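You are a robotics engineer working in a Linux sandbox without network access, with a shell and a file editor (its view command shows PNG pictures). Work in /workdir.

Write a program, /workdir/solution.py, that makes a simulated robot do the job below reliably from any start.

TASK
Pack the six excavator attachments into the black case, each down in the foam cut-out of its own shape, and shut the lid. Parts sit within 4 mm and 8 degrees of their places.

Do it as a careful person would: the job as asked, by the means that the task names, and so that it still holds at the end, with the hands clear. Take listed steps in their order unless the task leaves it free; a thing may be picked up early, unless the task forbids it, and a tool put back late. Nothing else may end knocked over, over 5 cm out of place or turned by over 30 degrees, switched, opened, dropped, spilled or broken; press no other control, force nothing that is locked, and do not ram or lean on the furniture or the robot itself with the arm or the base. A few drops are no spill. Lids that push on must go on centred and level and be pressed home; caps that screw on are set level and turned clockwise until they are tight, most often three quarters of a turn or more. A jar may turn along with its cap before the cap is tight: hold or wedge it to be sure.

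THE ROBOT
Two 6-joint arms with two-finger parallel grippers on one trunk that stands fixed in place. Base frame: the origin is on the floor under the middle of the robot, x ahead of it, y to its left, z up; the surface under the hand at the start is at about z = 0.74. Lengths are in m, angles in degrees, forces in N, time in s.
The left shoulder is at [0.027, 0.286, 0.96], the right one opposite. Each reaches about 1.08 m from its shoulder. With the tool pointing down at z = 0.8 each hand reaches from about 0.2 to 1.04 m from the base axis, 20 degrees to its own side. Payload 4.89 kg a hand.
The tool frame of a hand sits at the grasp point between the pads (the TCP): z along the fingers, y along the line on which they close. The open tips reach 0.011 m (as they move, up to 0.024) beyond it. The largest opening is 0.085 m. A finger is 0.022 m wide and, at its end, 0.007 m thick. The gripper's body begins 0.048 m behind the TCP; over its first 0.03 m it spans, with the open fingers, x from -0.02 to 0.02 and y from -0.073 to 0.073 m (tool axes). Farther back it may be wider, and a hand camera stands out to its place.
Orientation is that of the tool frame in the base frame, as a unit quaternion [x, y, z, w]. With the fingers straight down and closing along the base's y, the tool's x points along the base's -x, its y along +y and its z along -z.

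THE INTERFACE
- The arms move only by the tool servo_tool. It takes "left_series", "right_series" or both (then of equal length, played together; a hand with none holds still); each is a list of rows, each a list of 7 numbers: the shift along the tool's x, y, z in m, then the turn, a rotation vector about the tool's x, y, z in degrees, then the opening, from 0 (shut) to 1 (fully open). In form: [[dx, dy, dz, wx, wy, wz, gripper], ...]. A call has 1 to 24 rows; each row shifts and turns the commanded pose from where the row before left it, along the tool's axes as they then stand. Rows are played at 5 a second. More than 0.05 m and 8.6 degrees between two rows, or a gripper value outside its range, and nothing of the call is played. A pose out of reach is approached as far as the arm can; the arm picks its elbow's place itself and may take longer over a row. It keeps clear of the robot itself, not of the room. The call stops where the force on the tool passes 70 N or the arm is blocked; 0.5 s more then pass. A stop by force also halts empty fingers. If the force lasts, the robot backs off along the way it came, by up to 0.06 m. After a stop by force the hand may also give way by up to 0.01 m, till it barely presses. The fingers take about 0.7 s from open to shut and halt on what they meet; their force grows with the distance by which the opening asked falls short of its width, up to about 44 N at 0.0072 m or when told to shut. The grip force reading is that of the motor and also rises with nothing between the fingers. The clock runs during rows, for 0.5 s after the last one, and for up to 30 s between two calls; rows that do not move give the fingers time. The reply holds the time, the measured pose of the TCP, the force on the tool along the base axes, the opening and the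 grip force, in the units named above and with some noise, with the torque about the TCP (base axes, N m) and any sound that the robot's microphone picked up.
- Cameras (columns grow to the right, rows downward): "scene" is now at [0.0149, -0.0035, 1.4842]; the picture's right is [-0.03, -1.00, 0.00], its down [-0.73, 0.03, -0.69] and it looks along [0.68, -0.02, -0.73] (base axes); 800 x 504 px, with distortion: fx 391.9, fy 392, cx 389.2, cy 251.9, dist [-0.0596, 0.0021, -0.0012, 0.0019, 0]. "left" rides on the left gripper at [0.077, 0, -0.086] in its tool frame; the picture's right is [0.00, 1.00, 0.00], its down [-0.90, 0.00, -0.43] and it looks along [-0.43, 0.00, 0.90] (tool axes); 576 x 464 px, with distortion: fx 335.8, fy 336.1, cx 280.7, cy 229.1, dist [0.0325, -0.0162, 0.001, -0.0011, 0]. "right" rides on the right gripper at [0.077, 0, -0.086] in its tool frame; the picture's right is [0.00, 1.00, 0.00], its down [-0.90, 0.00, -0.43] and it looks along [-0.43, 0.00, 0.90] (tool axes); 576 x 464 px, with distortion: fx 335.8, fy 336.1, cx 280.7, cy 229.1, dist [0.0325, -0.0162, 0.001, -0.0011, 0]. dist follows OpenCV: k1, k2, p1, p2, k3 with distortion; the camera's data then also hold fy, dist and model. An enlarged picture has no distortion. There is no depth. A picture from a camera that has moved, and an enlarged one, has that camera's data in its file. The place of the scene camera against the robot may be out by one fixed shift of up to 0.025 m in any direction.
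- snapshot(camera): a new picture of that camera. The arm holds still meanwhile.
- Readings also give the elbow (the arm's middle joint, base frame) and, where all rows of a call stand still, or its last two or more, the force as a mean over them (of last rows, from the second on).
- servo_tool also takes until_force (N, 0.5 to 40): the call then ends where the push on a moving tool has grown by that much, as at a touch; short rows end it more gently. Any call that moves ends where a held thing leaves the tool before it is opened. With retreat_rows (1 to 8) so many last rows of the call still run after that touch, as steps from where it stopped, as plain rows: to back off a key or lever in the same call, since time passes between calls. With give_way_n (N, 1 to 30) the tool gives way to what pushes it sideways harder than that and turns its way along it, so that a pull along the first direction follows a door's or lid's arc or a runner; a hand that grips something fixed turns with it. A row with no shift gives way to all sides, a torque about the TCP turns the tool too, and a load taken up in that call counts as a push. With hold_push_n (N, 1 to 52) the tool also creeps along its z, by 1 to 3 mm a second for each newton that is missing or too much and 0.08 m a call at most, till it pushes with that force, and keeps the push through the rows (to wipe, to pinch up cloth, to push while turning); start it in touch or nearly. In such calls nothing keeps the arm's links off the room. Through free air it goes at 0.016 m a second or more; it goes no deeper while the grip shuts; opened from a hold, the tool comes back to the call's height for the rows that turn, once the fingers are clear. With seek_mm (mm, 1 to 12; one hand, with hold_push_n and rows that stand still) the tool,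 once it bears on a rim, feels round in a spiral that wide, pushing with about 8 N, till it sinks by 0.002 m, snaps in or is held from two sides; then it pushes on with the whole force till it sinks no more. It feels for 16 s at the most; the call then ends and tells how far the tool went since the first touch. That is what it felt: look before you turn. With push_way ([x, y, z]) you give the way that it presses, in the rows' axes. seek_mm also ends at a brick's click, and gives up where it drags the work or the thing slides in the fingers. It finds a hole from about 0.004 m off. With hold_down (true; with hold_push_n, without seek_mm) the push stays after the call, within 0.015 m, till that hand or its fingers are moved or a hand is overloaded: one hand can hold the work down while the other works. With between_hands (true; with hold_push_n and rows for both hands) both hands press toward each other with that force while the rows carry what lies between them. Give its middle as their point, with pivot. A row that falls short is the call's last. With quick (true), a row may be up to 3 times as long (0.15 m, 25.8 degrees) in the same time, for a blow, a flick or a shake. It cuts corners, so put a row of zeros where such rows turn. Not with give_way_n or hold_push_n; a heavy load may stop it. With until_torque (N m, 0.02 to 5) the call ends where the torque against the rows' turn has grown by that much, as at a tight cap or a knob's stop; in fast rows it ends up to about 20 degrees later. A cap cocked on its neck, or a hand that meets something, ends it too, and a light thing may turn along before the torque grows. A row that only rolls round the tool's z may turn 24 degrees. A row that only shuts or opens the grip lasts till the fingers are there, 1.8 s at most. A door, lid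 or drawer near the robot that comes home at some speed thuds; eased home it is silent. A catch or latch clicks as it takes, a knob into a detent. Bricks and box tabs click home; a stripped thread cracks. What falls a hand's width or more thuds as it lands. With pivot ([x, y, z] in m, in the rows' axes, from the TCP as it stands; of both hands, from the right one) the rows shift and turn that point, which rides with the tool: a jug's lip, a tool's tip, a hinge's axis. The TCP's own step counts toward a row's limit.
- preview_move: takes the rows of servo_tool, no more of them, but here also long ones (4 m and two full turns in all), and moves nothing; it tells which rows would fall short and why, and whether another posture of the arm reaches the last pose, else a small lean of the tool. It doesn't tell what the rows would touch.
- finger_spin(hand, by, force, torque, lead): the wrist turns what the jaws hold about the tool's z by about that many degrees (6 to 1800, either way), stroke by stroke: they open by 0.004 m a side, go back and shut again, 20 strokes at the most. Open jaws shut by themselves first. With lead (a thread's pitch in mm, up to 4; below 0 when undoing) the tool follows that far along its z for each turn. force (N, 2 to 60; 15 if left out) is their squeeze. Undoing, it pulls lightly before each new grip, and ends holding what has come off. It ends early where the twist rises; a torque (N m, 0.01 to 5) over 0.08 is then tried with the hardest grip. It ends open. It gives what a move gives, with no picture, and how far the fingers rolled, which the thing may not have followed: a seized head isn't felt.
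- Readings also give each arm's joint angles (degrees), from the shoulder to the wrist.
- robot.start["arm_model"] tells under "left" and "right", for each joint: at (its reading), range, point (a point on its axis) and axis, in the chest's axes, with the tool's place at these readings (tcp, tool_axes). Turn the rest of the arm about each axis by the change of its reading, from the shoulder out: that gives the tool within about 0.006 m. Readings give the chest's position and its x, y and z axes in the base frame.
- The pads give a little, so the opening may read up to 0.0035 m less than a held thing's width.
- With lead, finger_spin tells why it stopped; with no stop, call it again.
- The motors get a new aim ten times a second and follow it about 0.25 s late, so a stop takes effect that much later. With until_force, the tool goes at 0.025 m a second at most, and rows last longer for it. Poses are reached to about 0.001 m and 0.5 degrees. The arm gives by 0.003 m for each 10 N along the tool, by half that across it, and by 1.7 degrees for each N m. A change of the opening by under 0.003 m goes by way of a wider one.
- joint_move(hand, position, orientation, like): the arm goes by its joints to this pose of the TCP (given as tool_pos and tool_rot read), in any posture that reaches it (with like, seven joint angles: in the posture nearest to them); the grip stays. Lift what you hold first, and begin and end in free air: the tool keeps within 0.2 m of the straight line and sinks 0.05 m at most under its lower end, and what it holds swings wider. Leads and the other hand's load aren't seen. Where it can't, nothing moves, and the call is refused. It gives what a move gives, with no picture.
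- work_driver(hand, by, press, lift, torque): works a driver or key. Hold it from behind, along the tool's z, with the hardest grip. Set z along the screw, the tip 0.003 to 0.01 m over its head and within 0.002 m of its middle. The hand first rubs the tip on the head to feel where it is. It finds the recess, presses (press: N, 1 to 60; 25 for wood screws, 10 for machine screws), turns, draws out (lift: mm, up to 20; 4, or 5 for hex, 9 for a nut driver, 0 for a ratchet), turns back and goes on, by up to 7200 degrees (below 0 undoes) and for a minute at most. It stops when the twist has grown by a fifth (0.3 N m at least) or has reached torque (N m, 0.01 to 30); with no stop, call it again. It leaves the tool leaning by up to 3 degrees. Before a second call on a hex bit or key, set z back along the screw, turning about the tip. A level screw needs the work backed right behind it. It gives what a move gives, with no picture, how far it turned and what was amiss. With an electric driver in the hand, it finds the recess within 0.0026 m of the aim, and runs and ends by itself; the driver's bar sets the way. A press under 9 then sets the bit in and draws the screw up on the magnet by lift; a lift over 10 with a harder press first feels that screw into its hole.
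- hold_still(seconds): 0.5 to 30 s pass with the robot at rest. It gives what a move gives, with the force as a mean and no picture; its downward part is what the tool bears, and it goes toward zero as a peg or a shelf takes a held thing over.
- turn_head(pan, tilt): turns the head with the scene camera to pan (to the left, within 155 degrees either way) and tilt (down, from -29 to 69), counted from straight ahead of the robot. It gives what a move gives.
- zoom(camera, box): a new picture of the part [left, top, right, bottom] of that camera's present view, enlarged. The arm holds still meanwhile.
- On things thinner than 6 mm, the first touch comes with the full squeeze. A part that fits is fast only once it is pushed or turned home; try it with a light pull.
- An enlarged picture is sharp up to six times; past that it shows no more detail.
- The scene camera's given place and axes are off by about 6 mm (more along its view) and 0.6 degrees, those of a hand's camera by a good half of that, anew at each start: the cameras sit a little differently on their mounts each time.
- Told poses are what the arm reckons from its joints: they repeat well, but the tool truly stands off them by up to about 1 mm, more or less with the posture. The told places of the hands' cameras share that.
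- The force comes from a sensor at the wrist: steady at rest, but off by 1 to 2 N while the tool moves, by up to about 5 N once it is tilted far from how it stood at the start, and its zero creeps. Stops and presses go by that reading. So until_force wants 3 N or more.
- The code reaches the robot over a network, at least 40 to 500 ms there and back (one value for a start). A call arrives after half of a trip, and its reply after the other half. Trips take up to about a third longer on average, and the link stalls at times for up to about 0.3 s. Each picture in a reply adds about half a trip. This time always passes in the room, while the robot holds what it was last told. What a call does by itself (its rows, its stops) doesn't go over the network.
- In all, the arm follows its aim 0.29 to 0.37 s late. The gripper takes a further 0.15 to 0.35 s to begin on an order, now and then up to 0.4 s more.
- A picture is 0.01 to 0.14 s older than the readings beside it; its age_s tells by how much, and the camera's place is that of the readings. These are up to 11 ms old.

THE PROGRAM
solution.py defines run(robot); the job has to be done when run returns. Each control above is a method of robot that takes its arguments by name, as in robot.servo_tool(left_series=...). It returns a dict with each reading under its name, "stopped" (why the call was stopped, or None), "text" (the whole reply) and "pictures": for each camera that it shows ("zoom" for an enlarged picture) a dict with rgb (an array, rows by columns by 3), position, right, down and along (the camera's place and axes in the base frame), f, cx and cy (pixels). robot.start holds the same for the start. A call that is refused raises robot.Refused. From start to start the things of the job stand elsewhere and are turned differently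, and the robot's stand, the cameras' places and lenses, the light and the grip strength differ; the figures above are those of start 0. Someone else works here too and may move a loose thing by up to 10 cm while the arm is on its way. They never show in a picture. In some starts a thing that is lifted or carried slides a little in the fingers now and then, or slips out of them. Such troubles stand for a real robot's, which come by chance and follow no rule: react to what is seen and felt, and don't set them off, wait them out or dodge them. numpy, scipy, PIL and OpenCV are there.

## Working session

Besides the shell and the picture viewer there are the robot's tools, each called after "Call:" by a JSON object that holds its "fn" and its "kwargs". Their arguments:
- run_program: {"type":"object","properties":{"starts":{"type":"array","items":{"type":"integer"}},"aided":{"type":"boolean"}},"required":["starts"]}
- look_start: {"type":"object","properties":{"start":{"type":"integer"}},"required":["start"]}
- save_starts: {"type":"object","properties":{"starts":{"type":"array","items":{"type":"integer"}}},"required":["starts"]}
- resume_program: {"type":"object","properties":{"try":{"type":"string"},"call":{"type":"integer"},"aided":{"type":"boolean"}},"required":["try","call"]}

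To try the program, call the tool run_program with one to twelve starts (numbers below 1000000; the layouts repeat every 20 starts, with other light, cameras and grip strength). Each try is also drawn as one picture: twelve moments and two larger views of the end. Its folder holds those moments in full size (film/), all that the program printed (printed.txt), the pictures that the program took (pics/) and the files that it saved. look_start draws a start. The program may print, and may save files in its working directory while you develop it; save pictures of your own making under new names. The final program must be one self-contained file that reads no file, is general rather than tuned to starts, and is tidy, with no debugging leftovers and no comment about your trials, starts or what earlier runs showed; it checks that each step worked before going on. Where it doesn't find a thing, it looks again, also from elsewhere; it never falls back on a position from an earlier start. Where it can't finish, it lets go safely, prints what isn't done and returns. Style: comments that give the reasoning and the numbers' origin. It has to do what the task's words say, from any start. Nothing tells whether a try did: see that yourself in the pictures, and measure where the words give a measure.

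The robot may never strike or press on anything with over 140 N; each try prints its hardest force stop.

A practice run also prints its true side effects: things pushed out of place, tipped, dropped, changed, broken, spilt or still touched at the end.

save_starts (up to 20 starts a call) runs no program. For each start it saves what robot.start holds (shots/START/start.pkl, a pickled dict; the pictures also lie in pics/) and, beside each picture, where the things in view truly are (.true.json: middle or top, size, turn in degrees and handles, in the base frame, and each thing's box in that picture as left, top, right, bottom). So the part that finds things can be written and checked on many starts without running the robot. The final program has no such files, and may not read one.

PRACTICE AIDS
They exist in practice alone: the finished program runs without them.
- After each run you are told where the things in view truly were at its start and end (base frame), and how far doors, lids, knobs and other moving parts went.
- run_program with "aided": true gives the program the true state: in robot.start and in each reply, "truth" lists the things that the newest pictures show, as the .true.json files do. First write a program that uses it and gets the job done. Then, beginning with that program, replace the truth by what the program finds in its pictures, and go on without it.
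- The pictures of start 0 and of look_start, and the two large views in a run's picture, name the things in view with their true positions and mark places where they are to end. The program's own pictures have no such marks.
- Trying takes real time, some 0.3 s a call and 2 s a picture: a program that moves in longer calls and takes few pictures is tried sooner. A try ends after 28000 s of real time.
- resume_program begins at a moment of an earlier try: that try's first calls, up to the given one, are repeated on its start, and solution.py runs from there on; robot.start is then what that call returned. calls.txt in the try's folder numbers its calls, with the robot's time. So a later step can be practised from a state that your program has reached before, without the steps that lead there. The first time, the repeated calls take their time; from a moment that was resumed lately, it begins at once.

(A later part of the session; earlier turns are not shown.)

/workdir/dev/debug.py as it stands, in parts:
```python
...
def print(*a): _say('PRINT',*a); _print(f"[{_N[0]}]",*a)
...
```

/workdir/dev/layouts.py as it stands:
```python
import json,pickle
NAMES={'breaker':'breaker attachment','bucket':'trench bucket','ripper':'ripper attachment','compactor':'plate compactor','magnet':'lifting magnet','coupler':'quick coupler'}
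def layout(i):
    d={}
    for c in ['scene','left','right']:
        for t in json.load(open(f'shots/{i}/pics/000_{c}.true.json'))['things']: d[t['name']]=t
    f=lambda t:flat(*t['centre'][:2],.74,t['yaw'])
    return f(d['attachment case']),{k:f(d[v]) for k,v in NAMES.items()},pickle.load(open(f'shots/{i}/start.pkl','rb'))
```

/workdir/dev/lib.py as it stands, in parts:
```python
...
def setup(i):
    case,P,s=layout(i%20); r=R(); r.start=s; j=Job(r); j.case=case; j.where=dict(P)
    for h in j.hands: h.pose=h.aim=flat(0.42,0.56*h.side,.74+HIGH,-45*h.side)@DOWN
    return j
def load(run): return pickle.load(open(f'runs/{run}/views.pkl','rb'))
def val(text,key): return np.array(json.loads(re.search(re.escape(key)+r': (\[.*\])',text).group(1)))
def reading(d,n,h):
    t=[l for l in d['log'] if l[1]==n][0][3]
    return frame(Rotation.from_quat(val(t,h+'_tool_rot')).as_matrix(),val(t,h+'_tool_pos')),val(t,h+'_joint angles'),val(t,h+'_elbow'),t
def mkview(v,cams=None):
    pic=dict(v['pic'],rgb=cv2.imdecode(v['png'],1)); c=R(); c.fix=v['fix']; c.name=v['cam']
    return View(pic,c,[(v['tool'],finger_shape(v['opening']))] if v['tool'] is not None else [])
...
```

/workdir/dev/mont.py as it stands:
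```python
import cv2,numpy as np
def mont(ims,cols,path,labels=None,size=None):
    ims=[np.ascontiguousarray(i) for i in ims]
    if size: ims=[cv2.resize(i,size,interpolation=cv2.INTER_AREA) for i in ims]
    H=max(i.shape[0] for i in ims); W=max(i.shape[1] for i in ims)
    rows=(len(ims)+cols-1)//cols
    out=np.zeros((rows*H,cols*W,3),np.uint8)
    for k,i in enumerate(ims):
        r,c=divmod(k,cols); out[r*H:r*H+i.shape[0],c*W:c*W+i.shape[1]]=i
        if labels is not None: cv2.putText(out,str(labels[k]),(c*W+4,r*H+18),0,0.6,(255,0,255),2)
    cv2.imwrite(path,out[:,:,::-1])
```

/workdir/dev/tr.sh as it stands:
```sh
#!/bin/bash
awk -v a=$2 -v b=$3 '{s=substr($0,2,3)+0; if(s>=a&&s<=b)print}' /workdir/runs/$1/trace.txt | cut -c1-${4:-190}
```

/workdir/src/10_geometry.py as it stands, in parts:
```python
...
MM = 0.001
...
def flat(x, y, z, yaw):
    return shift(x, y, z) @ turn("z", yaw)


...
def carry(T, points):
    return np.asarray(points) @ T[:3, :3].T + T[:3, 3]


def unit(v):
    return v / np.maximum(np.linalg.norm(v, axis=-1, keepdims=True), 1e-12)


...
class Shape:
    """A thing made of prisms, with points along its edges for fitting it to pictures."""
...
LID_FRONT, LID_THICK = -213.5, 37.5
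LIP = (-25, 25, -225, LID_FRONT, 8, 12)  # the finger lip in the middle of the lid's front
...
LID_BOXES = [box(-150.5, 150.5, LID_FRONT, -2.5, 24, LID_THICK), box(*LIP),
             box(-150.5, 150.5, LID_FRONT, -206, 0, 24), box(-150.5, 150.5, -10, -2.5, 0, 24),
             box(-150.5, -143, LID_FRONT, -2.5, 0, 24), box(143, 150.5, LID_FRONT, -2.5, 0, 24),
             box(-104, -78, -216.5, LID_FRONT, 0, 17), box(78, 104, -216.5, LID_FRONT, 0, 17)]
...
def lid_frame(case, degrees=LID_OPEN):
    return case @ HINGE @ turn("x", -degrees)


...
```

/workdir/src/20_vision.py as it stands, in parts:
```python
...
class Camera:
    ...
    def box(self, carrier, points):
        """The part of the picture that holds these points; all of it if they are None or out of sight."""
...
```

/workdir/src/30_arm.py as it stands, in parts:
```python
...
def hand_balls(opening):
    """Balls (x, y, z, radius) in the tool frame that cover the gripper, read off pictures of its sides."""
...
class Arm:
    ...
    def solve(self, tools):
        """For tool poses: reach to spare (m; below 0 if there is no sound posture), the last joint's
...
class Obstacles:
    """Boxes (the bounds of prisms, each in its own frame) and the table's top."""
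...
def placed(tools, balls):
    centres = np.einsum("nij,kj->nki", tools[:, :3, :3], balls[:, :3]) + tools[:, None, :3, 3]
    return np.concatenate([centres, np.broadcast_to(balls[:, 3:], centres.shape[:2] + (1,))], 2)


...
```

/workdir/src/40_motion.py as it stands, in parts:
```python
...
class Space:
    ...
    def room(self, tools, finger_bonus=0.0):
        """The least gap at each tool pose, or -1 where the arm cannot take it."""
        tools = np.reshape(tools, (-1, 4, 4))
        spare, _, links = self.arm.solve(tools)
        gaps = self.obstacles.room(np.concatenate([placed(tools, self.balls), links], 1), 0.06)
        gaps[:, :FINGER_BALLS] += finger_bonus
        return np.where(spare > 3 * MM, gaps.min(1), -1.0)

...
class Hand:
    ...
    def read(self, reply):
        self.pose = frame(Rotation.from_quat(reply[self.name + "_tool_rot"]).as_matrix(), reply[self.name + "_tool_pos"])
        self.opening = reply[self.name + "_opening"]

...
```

View /workdir/runs/007_start2/film.png

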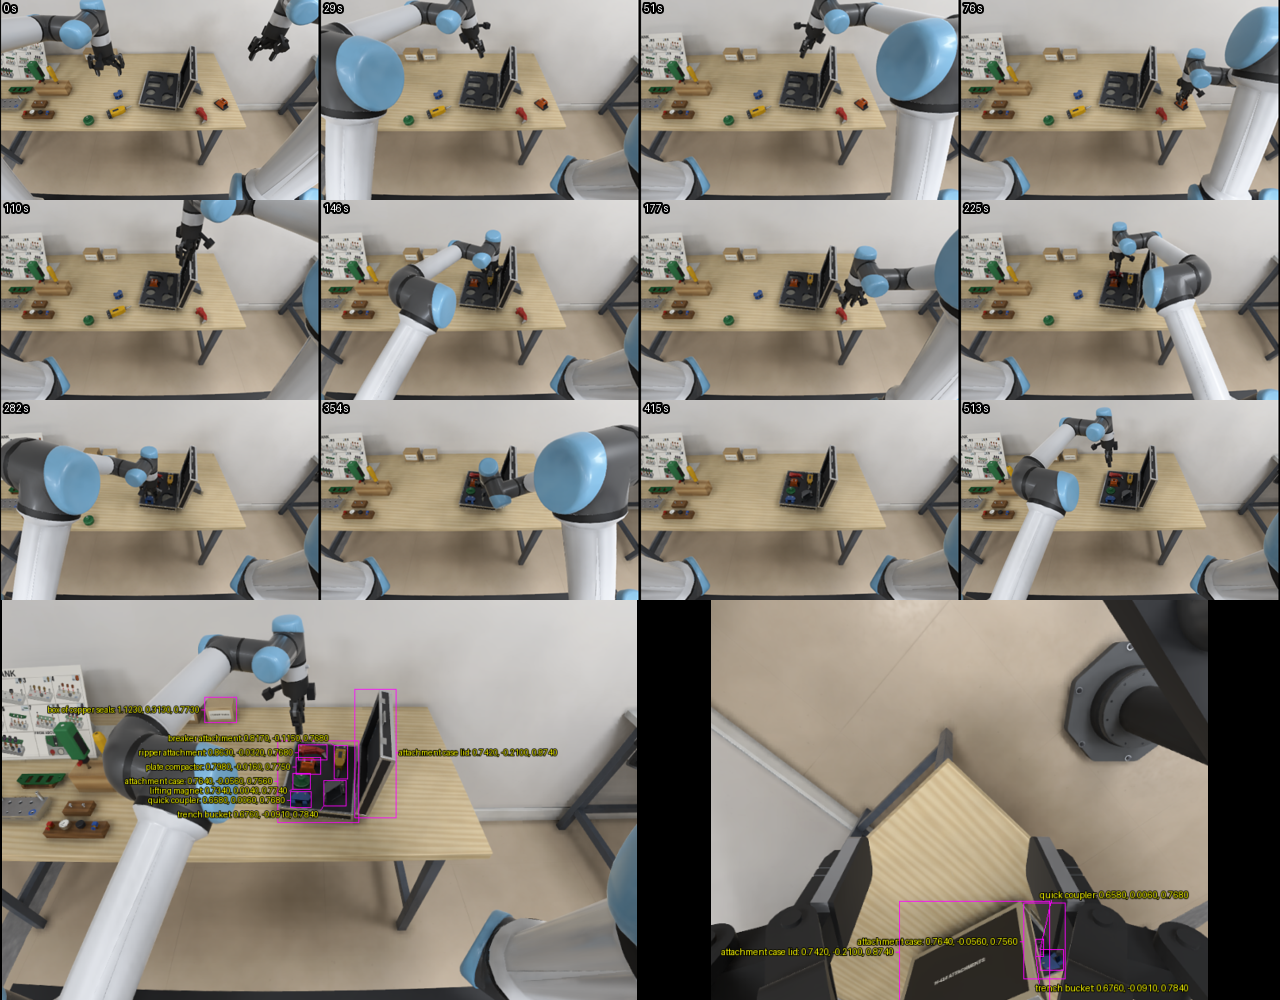

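```bash
cd /workdir && dev/tr.sh 007_start9 63 76 | grep -v sight; dev/tr.sh 007_start2 160 193 | grep -v "hold change\|sight" | cut -c1-150 | head -42
```

```text
[ 63  152.8]    servo right 4 uf None pos [0.4194, -0.5609, 1.1479] F [0.2, 0.0, 0.1] op 0.0624 0.0  
[ 64  157.3]    servo right 17 uf None pos [0.6815, -0.0771, 0.8564] F [0.3, -0.2, 0.0] op 0.0624 0.0  
[ 65  157.3] view 19 right
[ 65  157.3] CHOOSE bucket ('right', 1, np.float64(1.9), '(682.6 -76.3 782.0 yaw -131.9 tilt 0.2)', '(767.4 119.8 794.6 yaw -111.6 tilt 0.0)')
[ 66  159.8]    servo right 2 uf None pos [0.6826, -0.0771, 0.8564] F [-0.2, 0.0, 0.1] op 0.0624 0.1  
[ 67  164.1]    servo right 3 uf 6 pos [0.6823, -0.0772, 0.7812] F [0.5, -0.3, 0.6] op 0.0624 0.1  
[ 68  164.1] view 20 right
[ 68  164.1]   fit take bucket sup 0.69 n 503 (687.8 -96.5 739.7 yaw -84.7 tilt 0.1) moved [0.0 0.2 0.0 0.1 0.0 -0.5]
[ 69  166.9]    servo right 4 uf None pos [0.6823, -0.0772, 0.7815] F [0.1, 0.2, 0.3] op 0.0497 44.0  
[ 70  168.8]    servo right 4 uf None pos [0.6823, -0.0771, 0.8014] F [0.1, 0.0, -1.6] op 0.0497 43.6  
[ 71  170.6]    servo right 3 uf None pos [0.6824, -0.077, 0.8413] F [0.6, -0.3, -1.4] op 0.0497 43.9  
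[ 72  173.4]    servo right 9 uf None pos [0.767, 0.119, 0.8229] F [-0.1, -0.1, -1.0] op 0.0497 43.7  
[ 73  173.4] view 21 right
[ 73  173.4]   fit trial bucket sup 0.29 n 440 (779.0 102.1 783.2 yaw -63.7 tilt 2.5) moved [-0.0 0.5 2.7 2.0 1.7 0.1]
[ 73  173.4]   fit trial bucket sup 0.34 n 444 (782.0 111.5 781.4 yaw -60.2 tilt 14.4) moved [1.7 -2.3 4.0 -2.0 -0.1 2.6]
[ 73  173.4]   fit trial bucket sup 0.30 n 454 (781.6 111.7 778.4 yaw -61.8 tilt 9.7) moved [-0.7 -0.3 -0.8 0.8 1.8 1.5]
[ 73  173.4]   fit trial bucket sup 0.31 n 454 (781.2 108.4 778.2 yaw -63.1 tilt 1.0) moved [-0.6 0.8 -2.3 1.2 0.2 0.7]
[ 73  173.4]   fit trial bucket sup 0.40 n 441 (780.2 102.4 785.0 yaw -62.6 tilt 6.4) moved [2.1 -0.2 2.4 1.8 0.6 0.9]
[ 73  173.4]   fit trial bucket sup 0.36 n 443 (780.5 103.1 783.9 yaw -61.0 tilt 11.1) moved [-1.1 3.2 -0.1 4.3 2.8 2.2]
[ 73  173.4]   fit trial bucket sup 0.35 n 453 (783.3 115.0 775.4 yaw -59.4 tilt 21.8) moved [-0.7 0.1 2.0 4.1 4.3 2.3]
[ 73  173.4]   fit trial bucket sup 0.31 n 457 (781.6 110.9 775.6 yaw -62.4 tilt 6.8) moved [-0.2 -0.4 1.5 -0.9 -0.7 1.2]
[ 73  173.4]   fit trial bucket sup 0.35 n 441 (779.5 105.4 780.6 yaw -65.9 tilt 2.4) moved [1.4 -2.1 5.1 -1.8 -1.4 -2.2]
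[ 73  173.4]   fit trial bucket sup 0.27 n 473 (778.8 103.6 779.8 yaw -65.2 tilt 8.9) moved [0.4 -1.0 2.3 -0.6 -0.5 -1.7]
[ 73  173.4]   fit trial bucket sup 0.34 n 465 (777.8 98.2 786.6 yaw -64.1 tilt 15.6) moved [3.4 -2.8 5.8 -0.1 1.0 -1.3]
[ 73  173.4]   fit trial bucket sup 0.34 n 436 (780.9 105.2 780.5 yaw -65.2 tilt 8.4) moved [2.9 -1.8 3.1 -5.7 -4.9 -1.8]
[ 73  173.4]   fit trial bucket sup 0.35 n 436 (780.8 104.5 780.8 yaw -65.4 tilt 7.0) moved [1.1 0.5 1.7 -0.6 -0.7 -1.7]
[ 73  173.4]   fit trial bucket sup 0.29 n 440 (779.0 102.1 783.2 yaw -63.7 tilt 2.5) moved [-0.0 0.5 2.7 2.0 1.7 0.1]
[ 73  173.4]   fit trial bucket sup 0.37 n 444 (776.4 94.8 783.4 yaw -65.3 tilt 11.8) moved [3.0 -2.5 0.4 -3.0 -2.1 -2.1]
[ 73  173.4]   fit trial bucket sup 0.41 n 480 (775.5 91.9 788.5 yaw -66.0 tilt 17.7) moved [3.5 -2.6 2.6 -1.5 -0.7 -3.5]
[ 73  173.4]   fit trial bucket sup 0.35 n 437 (781.9 105.9 774.7 yaw -63.9 tilt 13.9) moved [3.0 -0.8 2.1 -1.7 -1.1 -0.9]
[ 73  173.4]   fit trial bucket sup 0.23 n 441 (780.1 104.5 776.0 yaw -62.6 tilt 10.1) moved [0.8 -0.2 2.0 1.8 1.3 0.8]
[ 73  173.4]   fit trial bucket sup 0.30 n 437 (777.1 98.7 776.3 yaw -64.6 tilt 5.6) moved [2.2 -2.7 0.7 -4.0 -3.7 -0.9]
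[ 73  173.4]   fit trial bucket sup 0.37 n 446 (776.5 95.9 780.0 yaw -65.2 tilt 12.5) moved [2.3 -2.0 2.2 -3.5 -2.6 -2.0]
[ 73  173.4]   fit trial bucket sup 0.33 n 471 (775.9 93.6 783.1 yaw -65.1 tilt 18.2) moved [2.1 -1.5 2.7 -1.8 -1.2 -2.7]
[ 73  173.4]   fit trial bucket sup 0.33 n 440 (779.8 104.5 779.6 yaw -62.7 tilt 16.9) moved [-0.7 1.0 1.0 0.8 0.6 -0.1]
[ 73  173.4]   fit trial bucket sup 0.33 n 441 (777.8 98.2 779.4 yaw -62.6 tilt 7.4) moved [1.5 -0.7 0.4 -0.4 -0.3 1.0]
[ 73  173.4]   fit trial bucket sup 0.33 n 443 (777.7 96.9 780.9 yaw -63.0 tilt 3.4) moved [0.0 1.5 0.4 2.3 2.7 0.8]
[ 73  173.4]   fit trial bucket sup 0.30 n 439 (777.3 95.1 784.1 yaw -63.9 tilt 2.8) moved [-0.8 2.8 2.1 4.1 3.4 -0.2]
[ 73  173.4]   fit trial bucket sup 0.42 n 457 (776.6 92.6 787.8 yaw -64.6 tilt 10.1) moved [-0.6 3.0 3.9 3.9 4.6 -1.1]
[ 73  173.4]   fit trial bucket sup 0.49 n 387 (778.0 102.4 771.7 yaw -61.1 tilt 17.2) moved [0.9 -2.0 -1.2 0.6 1.3 1.4]
[ 73  173.4]   fit trial bucket sup 0.36 n 443 (778.4 99.6 773.9 yaw -62.2 tilt 9.1) moved [0.6 0.4 -0.2 0.6 1.1 1.3]
[ 73  173.4]   fit trial bucket sup 0.34 n 441 (778.5 98.6 775.4 yaw -62.5 tilt 7.1) moved [-1.1 2.9 -0.1 5.3 4.9 1.1]
[ 73  173.4]   fit trial bucket sup 0.16 n 439 (776.8 94.2 775.0 yaw -63.3 tilt 5.2) moved [-0.6 2.5 -2.2 2.4 1.7 0.4]
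[ 73  173.4]   fit trial bucket sup 0.23 n 459 (775.4 87.6 780.1 yaw -63.7 tilt 16.5) moved [2.7 0.5 -0.1 -0.0 -0.4 -1.2]
[ 73  173.4]   hold change [13.3 0.5 7.3 -0.4 -17.3 -1.5]
[ 73  173.4]   fit insert foam sup 0.79 n 315 (699.9 153.2 740.2 yaw -63.9 tilt 0.0) moved [-0.5 0.3 0.2 0.0 -0.0 -0.0]
[ 74  176.5]    servo right 4 uf None pos [0.7696, 0.1244, 0.8215] F [0.4, 0.9, 0.4] op 0.0497 43.6  
[ 75  176.5] view 22 right
[ 75  176.5]   fit trial bucket sup 0.47 n 390 (778.1 100.9 771.5 yaw -62.6 tilt 10.0) moved [0.8 -1.2 -0.3 -0.3 -0.3 -0.2]
[ 75  176.5]   fit trial bucket sup 0.25 n 304 (784.3 116.6 771.3 yaw -61.3 tilt 26.3) moved [-0.8 0.4 2.7 0.4 -0.8 -1.4]
[ 75  176.5]   fit trial bucket sup 0.21 n 242 (782.4 111.3 771.7 yaw -62.3 tilt 17.3) moved [0.1 -0.2 2.3 -0.7 -1.0 -0.8]
[ 75  176.5]   fit trial bucket sup 0.28 n 454 (781.4 108.7 771.2 yaw -62.8 tilt 12.8) moved [-0.7 0.9 -0.4 1.8 1.4 -0.6]
[ 75  176.5]   fit trial bucket sup 0.20 n 453 (778.8 102.9 776.5 yaw -62.1 tilt 3.7) moved [0.0 -0.5 2.6 0.4 1.3 0.8]
[ 75  176.5]   fit trial bucket sup 0.30 n 442 (777.5 97.9 780.1 yaw -63.9 tilt 5.8) moved [1.4 -1.0 2.9 -0.3 -0.1 -1.0]
[ 75  176.5]   fit trial bucket sup 0.22 n 312 (784.2 117.3 764.6 yaw -59.3 tilt 26.7) moved [-1.2 0.3 0.7 0.2 0.1 0.2]
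[ 75  176.5]   fit trial bucket sup 0.21 n 248 (782.6 113.8 764.6 yaw -62.7 tilt 18.3) moved [-1.9 0.9 -0.7 0.1 -0.4 -1.3]
[ 75  176.5]   fit trial bucket sup 0.26 n 388 (781.4 107.4 767.7 yaw -61.5 tilt 13.0) moved [-0.3 0.9 1.2 2.0 1.6 0.6]
[ 75  176.5]   fit trial bucket sup 0.36 n 457 (777.6 101.9 768.5 yaw -63.7 tilt 1.5) moved [0.1 -1.7 -0.3 -3.1 -1.3 -0.8]
[ 75  176.5]   fit trial bucket sup 0.33 n 453 (777.7 100.8 770.4 yaw -63.6 tilt 2.1) moved [-1.8 1.3 -1.5 2.3 2.7 -0.6]
[ 75  176.5]   fit trial bucket sup 0.41 n 308 (780.3 106.1 770.9 yaw -61.8 tilt 20.0) moved [2.8 -3.5 4.2 -4.8 -4.4 -0.8]
[ 75  176.5]   fit trial bucket sup 0.37 n 264 (780.3 105.4 770.5 yaw -61.9 tilt 18.8) moved [0.9 -0.8 0.6 0.5 -0.0 -0.7]
[ 75  176.5]   fit trial bucket sup 0.47 n 390 (778.1 100.9 771.5 yaw -62.6 tilt 10.0) moved [0.8 -1.2 -0.3 -0.3 -0.3 -0.2]
[ 75  176.5]   fit trial bucket sup 0.48 n 382 (778.8 98.5 774.9 yaw -62.6 tilt 9.4) moved [0.2 1.9 0.2 5.6 4.0 -0.1]
[ 75  176.5]   fit trial bucket sup 0.35 n 444 (779.1 96.5 777.3 yaw -63.0 tilt 2.5) moved [-0.7 4.6 -0.0 6.5 4.5 -0.1]
[ 75  176.5]   fit trial bucket sup 0.48 n 295 (781.9 104.9 763.6 yaw -61.8 tilt 19.6) moved [4.9 -2.9 2.0 -4.9 -4.8 -0.6]
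[ 75  176.5]   fit trial bucket sup 0.37 n 262 (780.7 105.5 767.5 yaw -61.8 tilt 18.6) moved [0.2 0.5 2.2 0.6 -0.4 -0.5]
[ 75  176.5]   fit trial bucket sup 0.41 n 291 (778.1 102.5 767.2 yaw -62.7 tilt 10.5) moved [-1.1 0.0 -0.1 -0.1 0.1 -0.4]
[ 75  176.5]   fit trial bucket sup 0.55 n 378 (779.6 99.3 766.6 yaw -62.7 tilt 9.6) moved [-0.5 3.3 -3.1 5.6 4.4 -0.1]
[ 75  176.5]   fit trial bucket sup 0.54 n 379 (779.8 97.7 770.4 yaw -62.7 tilt 9.1) moved [-2.0 6.3 -1.8 11.6 8.9 -0.1]
[ 75  176.5]   fit trial bucket sup 0.41 n 306 (780.5 106.0 770.0 yaw -61.7 tilt 20.3) moved [-0.0 0.2 0.1 -4.7 -4.1 -0.8]
[ 75  176.5]   fit trial bucket sup 0.38 n 287 (778.1 101.0 771.8 yaw -62.6 tilt 10.6) moved [-0.2 -0.1 0.8 -6.1 -5.0 -0.3]
[ 75  176.5]   fit trial bucket sup 0.06 n 282 (776.8 97.4 774.0 yaw -62.4 tilt 9.1) moved [-0.7 0.8 1.0 -1.1 -0.9 0.1]
[ 75  176.5]   fit trial bucket sup 0.11 n 457 (775.5 93.8 776.6 yaw -63.4 tilt 0.3) moved [-1.1 1.4 1.3 -2.0 -1.9 -0.5]
[ 75  176.5]   fit trial bucket sup 0.09 n 463 (772.2 88.2 779.3 yaw -64.1 tilt 9.9) moved [-0.3 -0.9 0.9 -3.4 -2.9 -1.5]
[ 75  176.5]   fit trial bucket sup 0.47 n 295 (781.8 105.1 764.0 yaw -61.7 tilt 20.2) moved [1.3 1.1 -1.0 -4.7 -4.2 -0.7]
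[ 75  176.5]   fit trial bucket sup 0.08 n 272 (777.3 99.3 768.3 yaw -61.8 tilt 16.1) moved [0.1 -0.8 2.6 -1.7 -1.6 -0.2]
[ 75  176.5]   fit trial bucket sup 0.05 n 287 (775.0 94.2 770.0 yaw -62.9 tilt 7.7) moved [0.7 -1.7 2.5 -2.2 -1.8 -0.3]
[ 75  176.5]   fit trial bucket sup 0.04 n 464 (774.8 92.3 771.2 yaw -62.7 tilt 1.1) moved [-0.4 0.5 0.9 -1.2 -0.9 0.2]
[ 75  176.5]   fit trial bucket sup 0.10 n 465 (772.0 87.3 777.4 yaw -64.1 tilt 11.5) moved [0.2 -1.4 3.9 -4.6 -3.9 -1.7]
[ 75  176.5]   hold change [0.7 -1.6 6.0 0.3 0.9 0.3]
[ 75  176.5]   fit insert foam sup 0.81 n 299 (699.5 153.1 740.0 yaw -63.9 tilt 0.0) moved [-0.6 -0.1 -0.0 0.0 0.0 0.0]
[ 76  179.3]    servo right 3 uf None pos [0.7688, 0.1243, 0.8219] F [-0.1, 0.0, -0.3] op 0.0497 43.2  
[160  350.0]    servo right 5 uf None pos [0.4994, -0.1507, 0.8314] F [-0.7, -0.7, -1.2] op 0.0583 30.1  
[161  352.1]    servo right 6 uf None pos [0.5988, -0.0503, 0.8311] F [-1.1, -0.7, -0.8] op 0.0583 29.9  
[162  354.0]    servo right 5 uf None pos [0.6807, -0.0924, 0.8388] F [-1.6, 0.0, -1.3] op 0.0583 29.5  
[163  355.4]    servo right 2 uf None pos [0.6807, -0.0925, 0.8237] F [-1.2, 0.1, -0.4] op 0.0583 29.3  
[164  355.4] view 45 right
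[164  355.4]   fit trial bucket sup 0.89 n 522 (675.8 -91.7 783.3 yaw 171.0 tilt 0.3) moved [-0.9 -0.3 1.5 -0.0 -0.1 -0.1]
[164  355.4]   fit insert foam sup 0.70 n 302 (764.5 -56.0 740.4 yaw 171.2 tilt 0.1) moved [-2.9 -0.7 0.4 0.1 0.0 0.2]
[165  357.3]    servo right 3 uf None pos [0.6829, -0.0932, 0.814] F [-1.1, -0.4, -0.7] op 0.0583 29.3  
[166  357.3] view 46 right
[166  357.3]   fit trial bucket sup 0.84 n 522 (677.8 -92.2 773.5 yaw 170.9 tilt 0.3) moved [0.2 -0.2 -0.2 -0.0 0.2 0.1]
[166  357.3]   fit insert foam sup 0.64 n 270 (759.2 -55.2 740.3 yaw 171.5 tilt 0.1) moved [2.5 -0.6 0.2 0.0 -0.0 0.5]
[167  359.1]    servo right 2 uf None pos [0.6788, -0.0932, 0.8132] F [-1.0, -0.1, -1.2] op 0.0583 29.6  
[168  359.1] view 47 right
[168  359.1]   fit trial bucket sup 0.87 n 526 (673.6 -92.0 772.7 yaw 171.5 tilt 0.3) moved [0.1 -0.3 -0.0 -0.0 -0.0 -0.0]
[168  359.1]   fit insert foam sup 0.61 n 269 (759.3 -55.2 739.8 yaw 171.5 tilt 0.0) moved [2.4 -0.7 -0.2 0.0 -0.0 0.5]
[169  360.8]    servo right 2 uf None pos [0.6788, -0.0933, 0.8129] F [-1.1, 0.0, -1.2] op 0.0583 30.1  
[170  362.7]    servo right 16 uf 5 pos [0.679, -0.0933, 0.809] F [-0.6, -0.3, 1.0] op 0.0583 29.2 stopped in row 6 (right hand): the force on the too
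[171  364.0]    servo right 2 uf None pos [0.678, -0.093, 0.8132] F [-1.3, -0.9, -1.1] op 0.0583 29.7  
[172  364.0] view 48 right
[172  364.0]   fit trial bucket sup 0.89 n 522 (673.1 -92.4 772.9 yaw 171.5 tilt 0.3) moved [-0.4 0.6 0.2 0.0 -0.0 0.1]
[172  364.0]   fit insert foam sup 0.60 n 269 (759.5 -55.5 740.1 yaw 171.5 tilt 0.0) moved [2.1 -0.4 0.1 0.0 -0.0 0.5]
[173  365.8]    servo right 2 uf None pos [0.678, -0.093, 0.8132] F [-1.3, -0.7, -1.3] op 0.0583 29.5  
[174  367.8]    servo right 16 uf 5 pos [0.6783, -0.093, 0.809] F [-0.6, 0.0, 1.4] op 0.0583 29.7 stopped in row 6 (right hand): the force on the tool
[175  369.1]    servo right 2 uf None pos [0.6775, -0.0922, 0.8135] F [-0.8, 0.0, -1.2] op 0.0583 29.7  
[176  369.1] view 49 right
[176  369.1]   fit trial bucket sup 0.88 n 525 (672.4 -91.0 773.1 yaw 171.5 tilt 0.2) moved [0.7 -0.6 -0.1 0.0 -0.1 -0.0]
[176  369.1]   fit insert foam sup 0.57 n 269 (759.5 -55.5 739.5 yaw 171.5 tilt 0.1) moved [2.2 -0.4 -0.6 0.0 0.1 0.5]
[177  370.9]    servo right 2 uf None pos [0.6785, -0.0933, 0.8128] F [-1.3, -0.2, -0.8] op 0.0583 29.2  
[178  372.8]    servo right 16 uf 5 pos [0.6786, -0.0932, 0.8092] F [-1.3, -0.2, 0.7] op 0.0583 29.5 stopped in row 6 (right hand): the force on the t
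[179  374.1]    servo right 2 uf None pos [0.6788, -0.0932, 0.8128] F [-0.7, -0.3, -1.5] op 0.0583 29.7  
[180  374.1] view 50 right
[180  374.1]   fit trial bucket sup 0.86 n 522 (673.6 -92.5 772.6 yaw 171.5 tilt 0.0) moved [-0.1 0.4 0.2 -0.1 -0.2 0.0]
[180  374.1]   fit insert foam sup 0.60 n 261 (759.4 -56.0 739.8 yaw 171.5 tilt 0.1) moved [2.2 0.1 -0.3 0.1 0.1 0.5]
[181  375.9]    servo right 2 uf None pos [0.6776, -0.0929, 0.8124] F [-0.7, -0.9, -1.3] op 0.0583 30.0  
[182  377.8]    servo right 16 uf 5 pos [0.6779, -0.0935, 0.809] F [-1.0, -0.4, -0.7] op 0.0583 29.9 stopped in row 6 (right hand): the force on the t
[183  379.1]    servo right 2 uf None pos [0.6783, -0.0934, 0.8132] F [-1.0, -0.2, -1.2] op 0.0583 29.9  
[184  379.1] view 51 right
[184  379.1]   fit trial bucket sup 0.87 n 520 (673.2 -92.7 773.0 yaw 171.6 tilt 0.5) moved [0.2 -0.1 0.0 -0.2 -0.8 0.0]
[184  379.1]   fit insert foam sup 0.57 n 259 (759.5 -55.7 739.7 yaw 171.5 tilt 0.1) moved [2.2 -0.2 -0.4 0.0 0.0 0.5]
[185  380.8]    servo right 2 uf None pos [0.6782, -0.0934, 0.8125] F [-1.0, -0.3, -0.8] op 0.0583 29.6  
[186  382.9]    servo right 16 uf 5 pos [0.6786, -0.0934, 0.809] F [-0.9, 0.5, 1.0] op 0.0583 29.4 stopped in row 6 (right hand): the force on the too
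[187  384.2]    servo right 2 uf None pos [0.6776, -0.0932, 0.8129] F [-0.7, -0.3, -0.9] op 0.0583 29.7  
```

```bash
cd /workdir && python3 - <<'E'
exec(open('dev/lib.py').read())
d=load('007_start9'); ims=[]
for k in (19,20,21,22):
    v=d['views'][k]; ims.append(mkview(v).rgb); print(k,v['truth']['trench bucket']['centre'],v['truth']['trench bucket']['yaw'],v['truth']['trench bucket']['tilt'],ims[-1].shape)
mont(ims,2,'/tmp/a.png',size=(700,564))
E
```

```text
19 [0.686, -0.097, 0.757] -84.0 0 (461, 576, 3)
20 [0.686, -0.097, 0.757] -84.0 0 (461, 576, 3)
21 [0.781, 0.105, 0.799] -58.0 0 (461, 576, 3)
22 [0.783, 0.107, 0.798] -58.0 6 (461, 576, 3)
```

View /tmp/a.png

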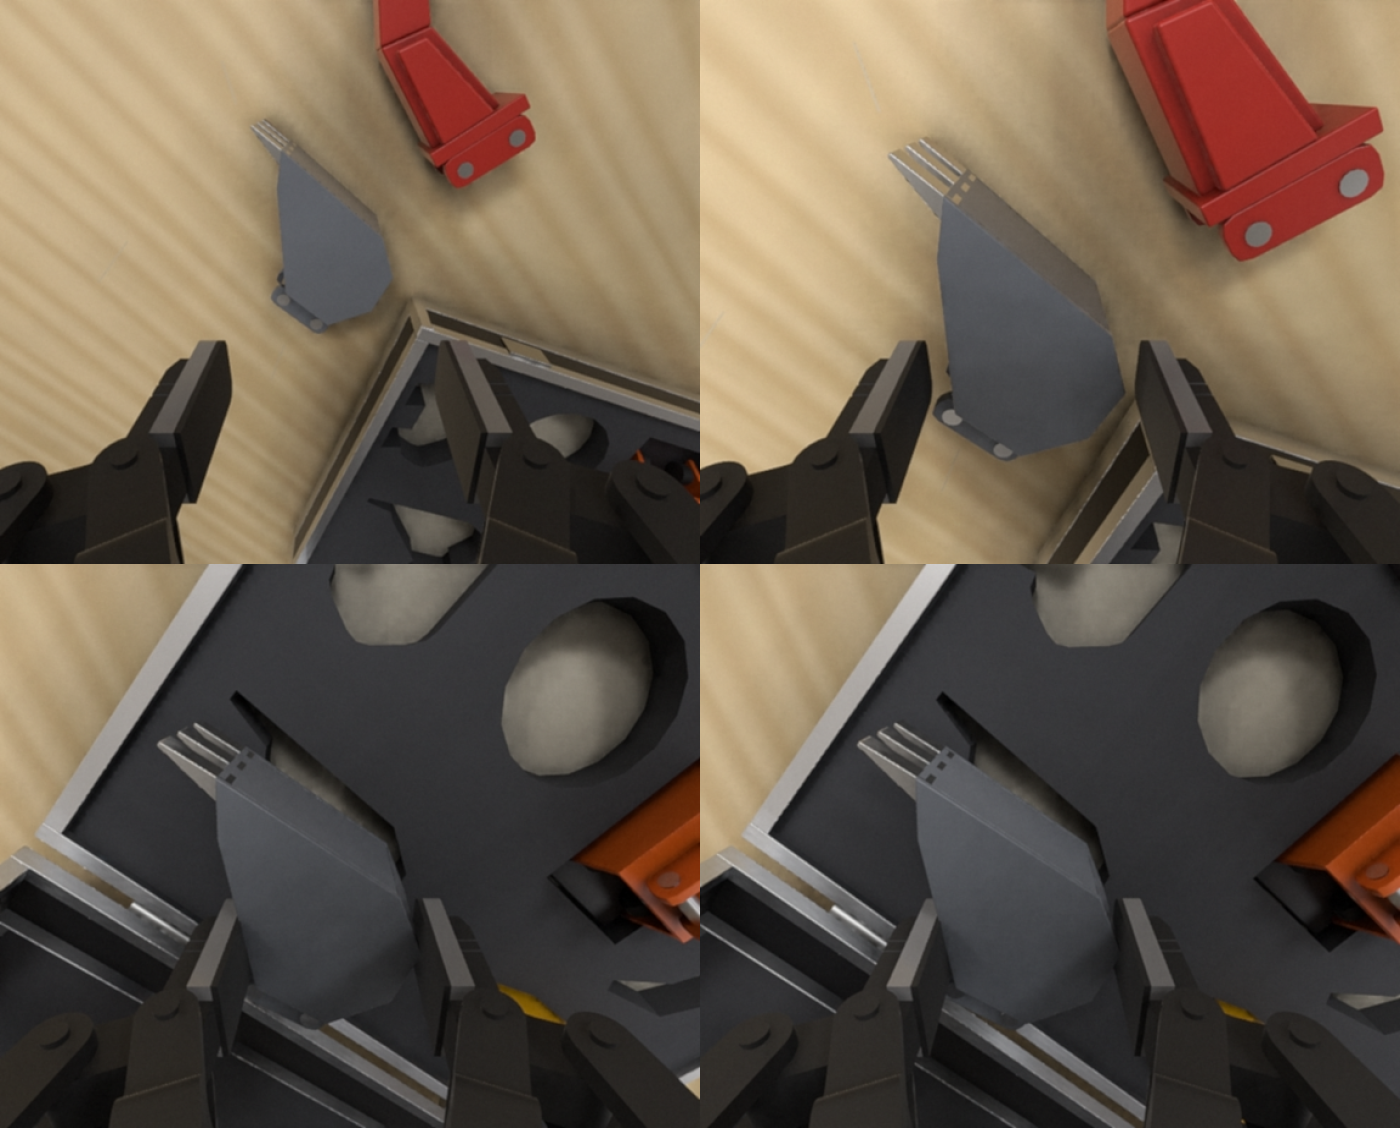

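```bash
cd /workdir && cat > dev/t7.py <<'E'
exec(open('dev/lib.py').read())
d=load('007_start2'); j=setup(2); H=j.hands[1]; j.case=flat(.7615,-.056,.74,171)
L=lid_frame(j.case)
pts=carry(L,Shape([box(-150.5,150.5,LID_FRONT,-2.5,0,LID_THICK),box(*LIP)],1*MM).points)
for n in (83,84,88,89,90,95,101,107):
    T,q,e,t=reading(d,n,H.name)
    sp,ro,l=H.arm.solve(T[None]); l=l[0]; w1=l[17,:3]; w2=l[8,:3]; el=l[-1,:3]
    out=unit(w1-w2); f=unit(el-w1); up=np.cross(out,f); up*=np.sign(up[2])
    rel=(pts-w1)@np.c_[out,f,up]*1000; k=np.argsort(np.linalg.norm(rel,axis=1))[0]
    # cylinder gap
    g=np.hypot(np.maximum(np.abs(rel[:,0])-55,0),np.maximum(np.hypot(rel[:,1],rel[:,2])-39.5,0)); m=g.argmin()
    print(n,T[:3,3].round(4),'w1',w1.round(3),'nearest',rel[k].round(1),'cyl',rel[m].round(1),g[m].round(1),np.hypot(*rel[m,1:]).round(1))
for l in d['log']:
    if 88<l[1]<165 and 'right_series' in l[2]:
        T=reading(d,l[1],'right')[0]; g=Obstacles(.74,[(L,LID_BOXES)]).room(H.arm.solve(T[None])[2],.06)[0]
        if l[1]>108: print(l[1],T[:3,3].round(3),(g.min()*1000).round(1),g.argmin())
for k,v in enumerate(d['views']):
    t=v['truth'].get('attachment case')
    if t and k>22 and k<47: print(k,v['call'],t['centre'],t['yaw'],end=' | ')
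print(); print(j.robot.start['arm_model']['right'])
E
python3 dev/t7.py
```

```text
83 [ 0.8711 -0.0414  0.8688] w1 [ 0.814 -0.197  1.111] nearest [  12.6    2.8 -128.9] cyl [  15.1   -2.6 -128.8] 89.3 128.8
84 [ 0.8711 -0.0415  0.8289] w1 [ 0.813 -0.198  1.071] nearest [ 11.9  -4.  -88.9] cyl [ 14.4  -9.4 -88.3] 49.3 88.8
88 [ 0.8705 -0.0406  0.8152] w1 [ 0.811 -0.2    1.056] nearest [  9.7  -6.3 -74.1] cyl [ 12.3 -11.6 -73.3] 34.7 74.2
89 [ 0.8712 -0.041   0.7978] w1 [ 0.81  -0.2    1.038] nearest [  9.4  -6.1 -55.8] cyl [ 11.6 -10.5 -55. ] 16.5 56.0
90 [ 0.8694 -0.0404  0.8098] w1 [ 0.809 -0.199  1.051] nearest [  9.9  -6.5 -68.3] cyl [ 12.5 -11.8 -67.4] 28.9 68.4
95 [ 0.872  -0.0417  0.7979] w1 [ 0.812 -0.203  1.039] nearest [  7.4  -6.6 -56.6] cyl [  9.1 -10.2 -55.9] 17.3 56.8
101 [ 0.8711 -0.0416  0.7991] w1 [ 0.809 -0.204  1.039] nearest [  5.7  -8.6 -56.2] cyl [  7.  -11.2 -55.7] 17.3 56.8
107 [ 0.871  -0.0415  0.7987] w1 [ 0.809 -0.202  1.039] nearest [  7.5  -7.4 -56.4] cyl [  9.2 -10.9 -55.7] 17.2 56.7
109 [ 0.869 -0.042  0.81 ] 22.1 17
110 [ 0.87  -0.042  0.849] 59.3 18
112 [ 0.701 -0.149  1.08 ] 60.0 0
113 [ 0.419 -0.558  1.151] 60.0 0
151 [ 0.419 -0.559  1.151] 60.0 0
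152 [ 0.748 -0.317  0.846] 60.0 0
154 [ 0.748 -0.316  0.846] 60.0 0
155 [ 0.771 -0.286  0.781] 60.0 0
157 [ 0.771 -0.286  0.781] 60.0 0
158 [ 0.771 -0.286  0.801] 60.0 0
159 [ 0.5   -0.251  0.832] 60.0 0
160 [ 0.499 -0.151  0.831] 60.0 0
161 [ 0.599 -0.05   0.831] 60.0 0
162 [ 0.681 -0.092  0.839] 21.5 17
163 [ 0.681 -0.092  0.824] 16.4 17
23 78 [0.761, -0.056, 0.756] 171.0 | 24 85 [0.761, -0.056, 0.756] 171.0 | 25 87 [0.761, -0.056, 0.756] 171.0 | 26 91 [0.761, -0.056, 0.756] 171.0 | 27 93 [0.761, -0.056, 0.756] 171.0 | 28 97 [0.761, -0.056, 0.756] 171.0 | 29 99 [0.761, -0.056, 0.756] 171.0 | 30 103 [0.761, -0.056, 0.756] 171.0 | 31 105 [0.761, -0.056, 0.756] 171.0 | 32 111 [0.761, -0.056, 0.756] 171.0 | 33 116 [0.761, -0.056, 0.756] 171.0 | 34 119 [0.761, -0.056, 0.756] 171.0 | 35 124 [0.761, -0.056, 0.756] 171.0 | 36 126 [0.761, -0.056, 0.756] 171.0 | 37 131 [0.761, -0.056, 0.756] 171.0 | 38 134 [0.761, -0.056, 0.756] 171.0 | 39 137 [0.761, -0.056, 0.756] 171.0 | 40 142 [0.761, -0.056, 0.756] 171.0 | 41 144 [0.761, -0.056, 0.756] 171.0 | 42 149 [0.761, -0.056, 0.756] 171.0 | 43 153 [0.761, -0.056, 0.756] 171.0 | 44 156 [0.761, -0.056, 0.756] 171.0 | 45 164 [0.763, -0.056, 0.756] 171.0 | 46 166 [0.764, -0.056, 0.756] 172.0 | 
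{'at': [-19.98, 8.79, 0.0, 90.99, 99.79, 89.99, -19.96], 'range': [[-170.0, 170.0], [-95.0, 112.0], [0.0, 0.0], [2.0, 164.0], [-66.0, 273.0], [-170.0, 170.0], [-175.0, 175.0]], 'point': [[0.06, -0.42, 0.0], [0.1071, -0.2903, 0.0], [0.1071, -0.2903, 0.0], [0.1234, -0.4356, 0.42], [0.4865, -0.5676, 0.3534], [0.5299, -0.4482, 0.3534], [0.6239, -0.4824, 0.2534]], 'axis': [[0.0, 0.0, 1.0], [0.3416, 0.9398, 0.0], [0.0, 0.0, 0.0], [0.3416, 0.9398, 0.0], [-0.3416, -0.9398, 0.0], [-0.9398, 0.3416, -0.0001], [0.0002, 0.0001, -1.0]], 'slides': [False, False, False, False, False, False, False], 'tcp': [0.6239, -0.4824, 0.1114], 'tool_axes': [[-1.0, 0.0003, -0.0002], [0.0003, 1.0, 0.0001], [0.0002, 0.0001, -1.0]]}
```

```bash
cd /workdir && cat > dev/t7.py <<'E'
exec(open('dev/lib.py').read())
d=load('007_start2'); j=setup(2); H=j.hands[1]
S=Shape([box(-150.5,150.5,LID_FRONT,-2.5,0,LID_THICK),box(*LIP),LID_BOXES[-1],LID_BOXES[-2]],1*MM).points
def seg(p,a,b):
    t=np.clip((p-a)@(b-a)/((b-a)@(b-a)),0,1); dd=np.linalg.norm(p-a-t[:,None]*(b-a),axis=1); k=dd.argmin(); return f"{dd[k]*1000:.1f}@{t[k]*np.linalg.norm(b-a)*1000:.0f}"
for case in (flat(.7615,-.056,.74,171),flat(.7645,-.056,.74,171.6)):
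  pts=carry(lid_frame(case),S); print()
  for n in (89,95,162,163,165,167,170,174):
    T,q,e,t=reading(d,n,H.name)
    sp,ro,l=H.arm.solve(T[None]); l=l[0]; w1=l[17,:3]; w2=l[8,:3]; el=l[-1,:3]; c=l[0,:3]
    out=unit(w1-w2); f=unit(el-w1); up=np.cross(out,f); up*=np.sign(up[2])
    rel=(pts-w1)@np.c_[out,f,up]*1000; k=np.argsort(np.linalg.norm(rel,axis=1))[0]
    g=Obstacles(.74,[(lid_frame(case),LID_BOXES)]).room(placed(T[None],hand_balls(.058)),.06)[0]
    print(n,'w1',w1.round(3),'nearest',rel[k].round(1),'fore',seg(pts,w1,el),'w1w2',seg(pts,w1,w2),'w2c',seg(pts,w2,c),'tool',seg(pts,c,T[:3,3]),'hand',(g.min()*1000).round(1),g.argmin(),val(t,'right_ft_force'))
E
python3 dev/t7.py; python3 -c "
import cv2
im=cv2.imread('/workdir/runs/007_start2/film/09_354s.png'); print(im.shape); h,w=im.shape[:2]
a=cv2.resize(im[int(.2*h):int(.75*h),int(.4*w):int(.8*w)],None,fx=2.2,fy=2.2)
im=cv2.imread('/workdir/runs/007_start2/film/07_225s.png'); b=cv2.resize(im[int(.05*h):int(.6*h),int(.4*w):int(.8*w)],(a.shape[1],a.shape[0]))
cv2.imwrite('/tmp/a.png',cv2.hconcat([a,b]))"
```

```text
89 w1 [ 0.81  -0.2    1.038] nearest [ 13.5 -12.9 -51.5] fore 54.7@40 w1w2 54.8@0 w2c 143.0@0 tool 142.3@242 hand 37.8 3 [-1.2 -0.6 -2.7]
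95 w1 [ 0.812 -0.203  1.039] nearest [ 10.2 -10.8 -52.8] fore 54.8@0 w1w2 54.8@0 w2c 141.5@0 tool 141.8@242 hand 38.2 7 [-0.7  0.6 -1.8]
162 w1 [ 0.529 -0.231  1.005] nearest [  2.7 -60.4  25.8] fore 65.7@0 w1w2 65.7@0 w2c 118.9@60 tool 87.9@242 hand 28.2 34 [-1.6  0.  -1.3]
163 w1 [ 0.529 -0.231  0.99 ] nearest [  3.  -48.1  36.7] fore 60.6@0 w1w2 60.6@0 w2c 113.2@66 tool 77.4@242 hand 26.6 34 [-1.2  0.1 -0.4]
165 w1 [ 0.531 -0.232  0.98 ] nearest [  1.5 -39.   41.8] fore 57.2@0 w1w2 57.2@0 w2c 108.7@69 tool 71.4@242 hand 26.6 7 [-1.1 -0.4 -0.7]
167 w1 [ 0.527 -0.233  0.98 ] nearest [  2.1 -40.4  46. ] fore 61.2@0 w1w2 61.2@0 w2c 109.5@73 tool 70.4@242 hand 24.1 34 [-1.  -0.1 -1.2]
170 w1 [ 0.527 -0.233  0.975] nearest [  1.9 -36.5  48.8] fore 61.0@0 w1w2 61.0@0 w2c 108.3@75 tool 68.1@242 hand 23.0 17 [-0.6 -0.3  1. ]
174 w1 [ 0.527 -0.233  0.975] nearest [  2.4 -36.8  49.1] fore 61.4@0 w1w2 61.4@0 w2c 108.8@75 tool 68.3@242 hand 23.2 17 [-0.6  0.   1.4]

89 w1 [ 0.81  -0.2    1.038] nearest [ 14.3 -17.4 -50.7] fore 53.9@36 w1w2 55.4@0 w2c 142.5@0 tool 140.8@242 hand 37.8 3 [-1.2 -0.6 -2.7]
95 w1 [ 0.812 -0.203  1.039] nearest [ 10.9 -15.3 -52. ] fore 54.7@38 w1w2 55.3@0 w2c 140.9@0 tool 140.3@242 hand 38.2 7 [-0.7  0.6 -1.8]
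162 w1 [ 0.529 -0.231  1.005] nearest [  6.2 -62.7  28.6] fore 69.2@0 w1w2 69.2@0 w2c 122.4@62 tool 88.1@242 hand 25.4 34 [-1.6  0.  -1.3]
163 w1 [ 0.529 -0.231  0.99 ] nearest [  6.4 -50.3  39.5] fore 64.3@0 w1w2 64.3@0 w2c 116.7@69 tool 77.7@242 hand 23.7 34 [-1.2  0.1 -0.4]
165 w1 [ 0.531 -0.232  0.98 ] nearest [  5.  -41.2  44.6] fore 61.0@0 w1w2 61.0@0 w2c 112.2@72 tool 71.6@242 hand 24.4 34 [-1.1 -0.4 -0.7]
167 w1 [ 0.527 -0.233  0.98 ] nearest [  5.5 -42.6  48.9] fore 65.1@0 w1w2 65.1@0 w2c 113.1@76 tool 70.7@242 hand 21.0 34 [-1.  -0.1 -1.2]
170 w1 [ 0.527 -0.233  0.975] nearest [  5.4 -38.7  51.7] fore 64.8@0 w1w2 64.8@0 w2c 111.8@77 tool 68.4@242 hand 20.7 34 [-0.6 -0.3  1. ]
174 w1 [ 0.527 -0.233  0.975] nearest [  5.9 -38.9  52. ] fore 65.2@0 w1w2 65.2@0 w2c 112.4@78 tool 68.6@242 hand 20.2 34 [-0.6  0.   1.4]
(400, 640, 3)
```

View /tmp/a.png

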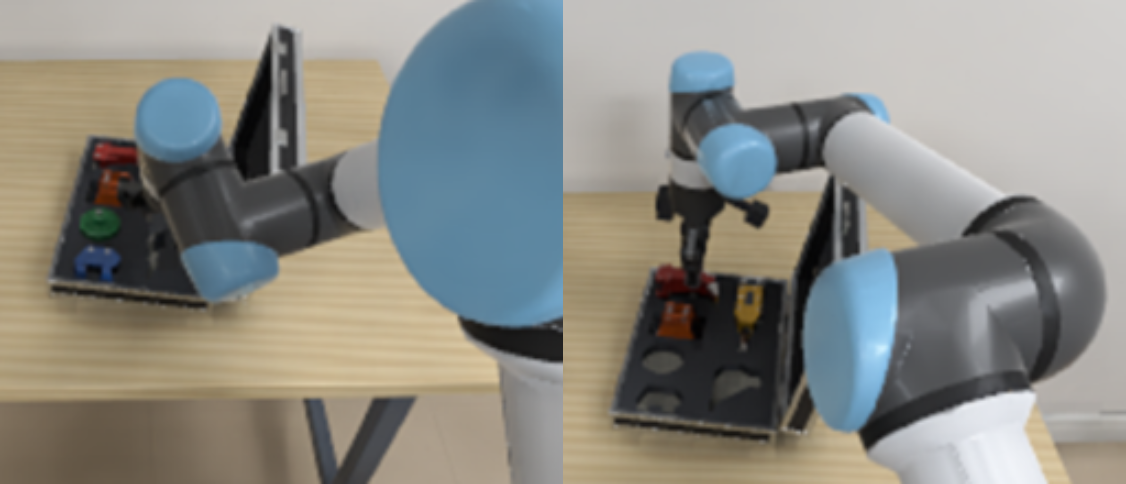

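```bash
cd /workdir && python3 - <<'E'
exec(open('dev/lib.py').read())
import collections
c=collections.Counter()
for run in glob.glob('runs/00[67]*'):
    d=load(run[5:])
    for l in d['log']:
        for line in l[3].split('\n'):
            if not re.match(r'(t:|left_|right_|chest|head pan|(left|right) joints allow)',line): c[re.sub(r'-?\d+(\.\d+)?','N',line)]+=1
for k,v in c.items(): print(v,k)
d=load('007_start9')
print([l for l in d['log'] if l[1]==74][0][2:])
E
```

```text
21 stopped in row N (right hand): the force on the tool changed by as much as was asked; the commanded pose now lies on the row's line, as far along as the tool got
11 stopped in row N (left hand): the force on the tool changed by as much as was asked; the commanded pose now lies on the row's line, as far along as the tool got
9 right hand out of reach, approached as far as the arm can: row N (row N: joint N at its end (N is at the shoulder); short by N m and N degrees)
12 the right forearm leant on something, up to N N
3 heard: thud
1 stopped in row N (right hand): the held thing left the tool; the commanded pose is now the measured one
({'right_series': [[-0.005421186940591405, -0.0002477968144859455, 0.001443305747625967, 0.25340350802956135, 5.7113940181640706, 0.5254354003996653, 0.0], [-0.005539973396232245, -0.00019231391953022925, 0.0008975036003456838, 0.20199891425506608, 5.713924094559582, 0.5201972542420582, 0.0], [-0.005603337586801038, -0.00013949887041664333, 0.00034198032214549645, 0.1513697874486115, 5.716422927483341, 0.5098753613940017, 0.0], [0.0, 0.0, 0.0, 0.0, 0.0, 0.0, 0.0]]}, "t: 176.5\nleft_tool_pos: [0.4192, 0.5605, 1.1496]\nleft_tool_rot: [0.384, 0.924, -0.001, 0.001]\nleft_ft_force: [-0.3, 0.1, 0.2]\nleft_moment: [-0.02, -0.04, 0.01]\nleft_opening: 0.0424\nleft_grip_force: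 0.1\nleft_joint angles: [-41.8, -17.7, 0.0, 103.8, 86.0, 89.8, -86.9]\nleft_elbow: [-0.032, 0.328, 1.3651]\nright_tool_pos: [0.7696, 0.1244, 0.8215]\nright_tool_rot: [-0.558, 0.828, -0.036, -0.047]\nright_ft_force: [0.4, 0.9, 0.4]\nright_moment: [-0.08, 0.06, 0.03]\nright_opening: 0.0497\nright_grip_force: 43.6\nright_joint angles: [30.1, 79.9, 0.0, 4.8, 79.6, 94.5, -37.6]\nright_elbow: [0.4181, -0.2041, 1.0349]\nright hand out of reach, approached as far as the arm can: row 2 (row 2: joint 3 at its end (1 is at the shoulder); short by 0.005 m and 5.0 degrees)\nright joints allow a turn about the tool's z of: [210.0, -130.0]\nchest position: [0.0, -0.0001, 0.96]\nchest axes: [[1.0, 0.0, 0.0], [0.0, 1.0, 0.0], [0.0, 0.0, 1.0]]\nhead pan, tilt: [6.9, 46.6]")
```

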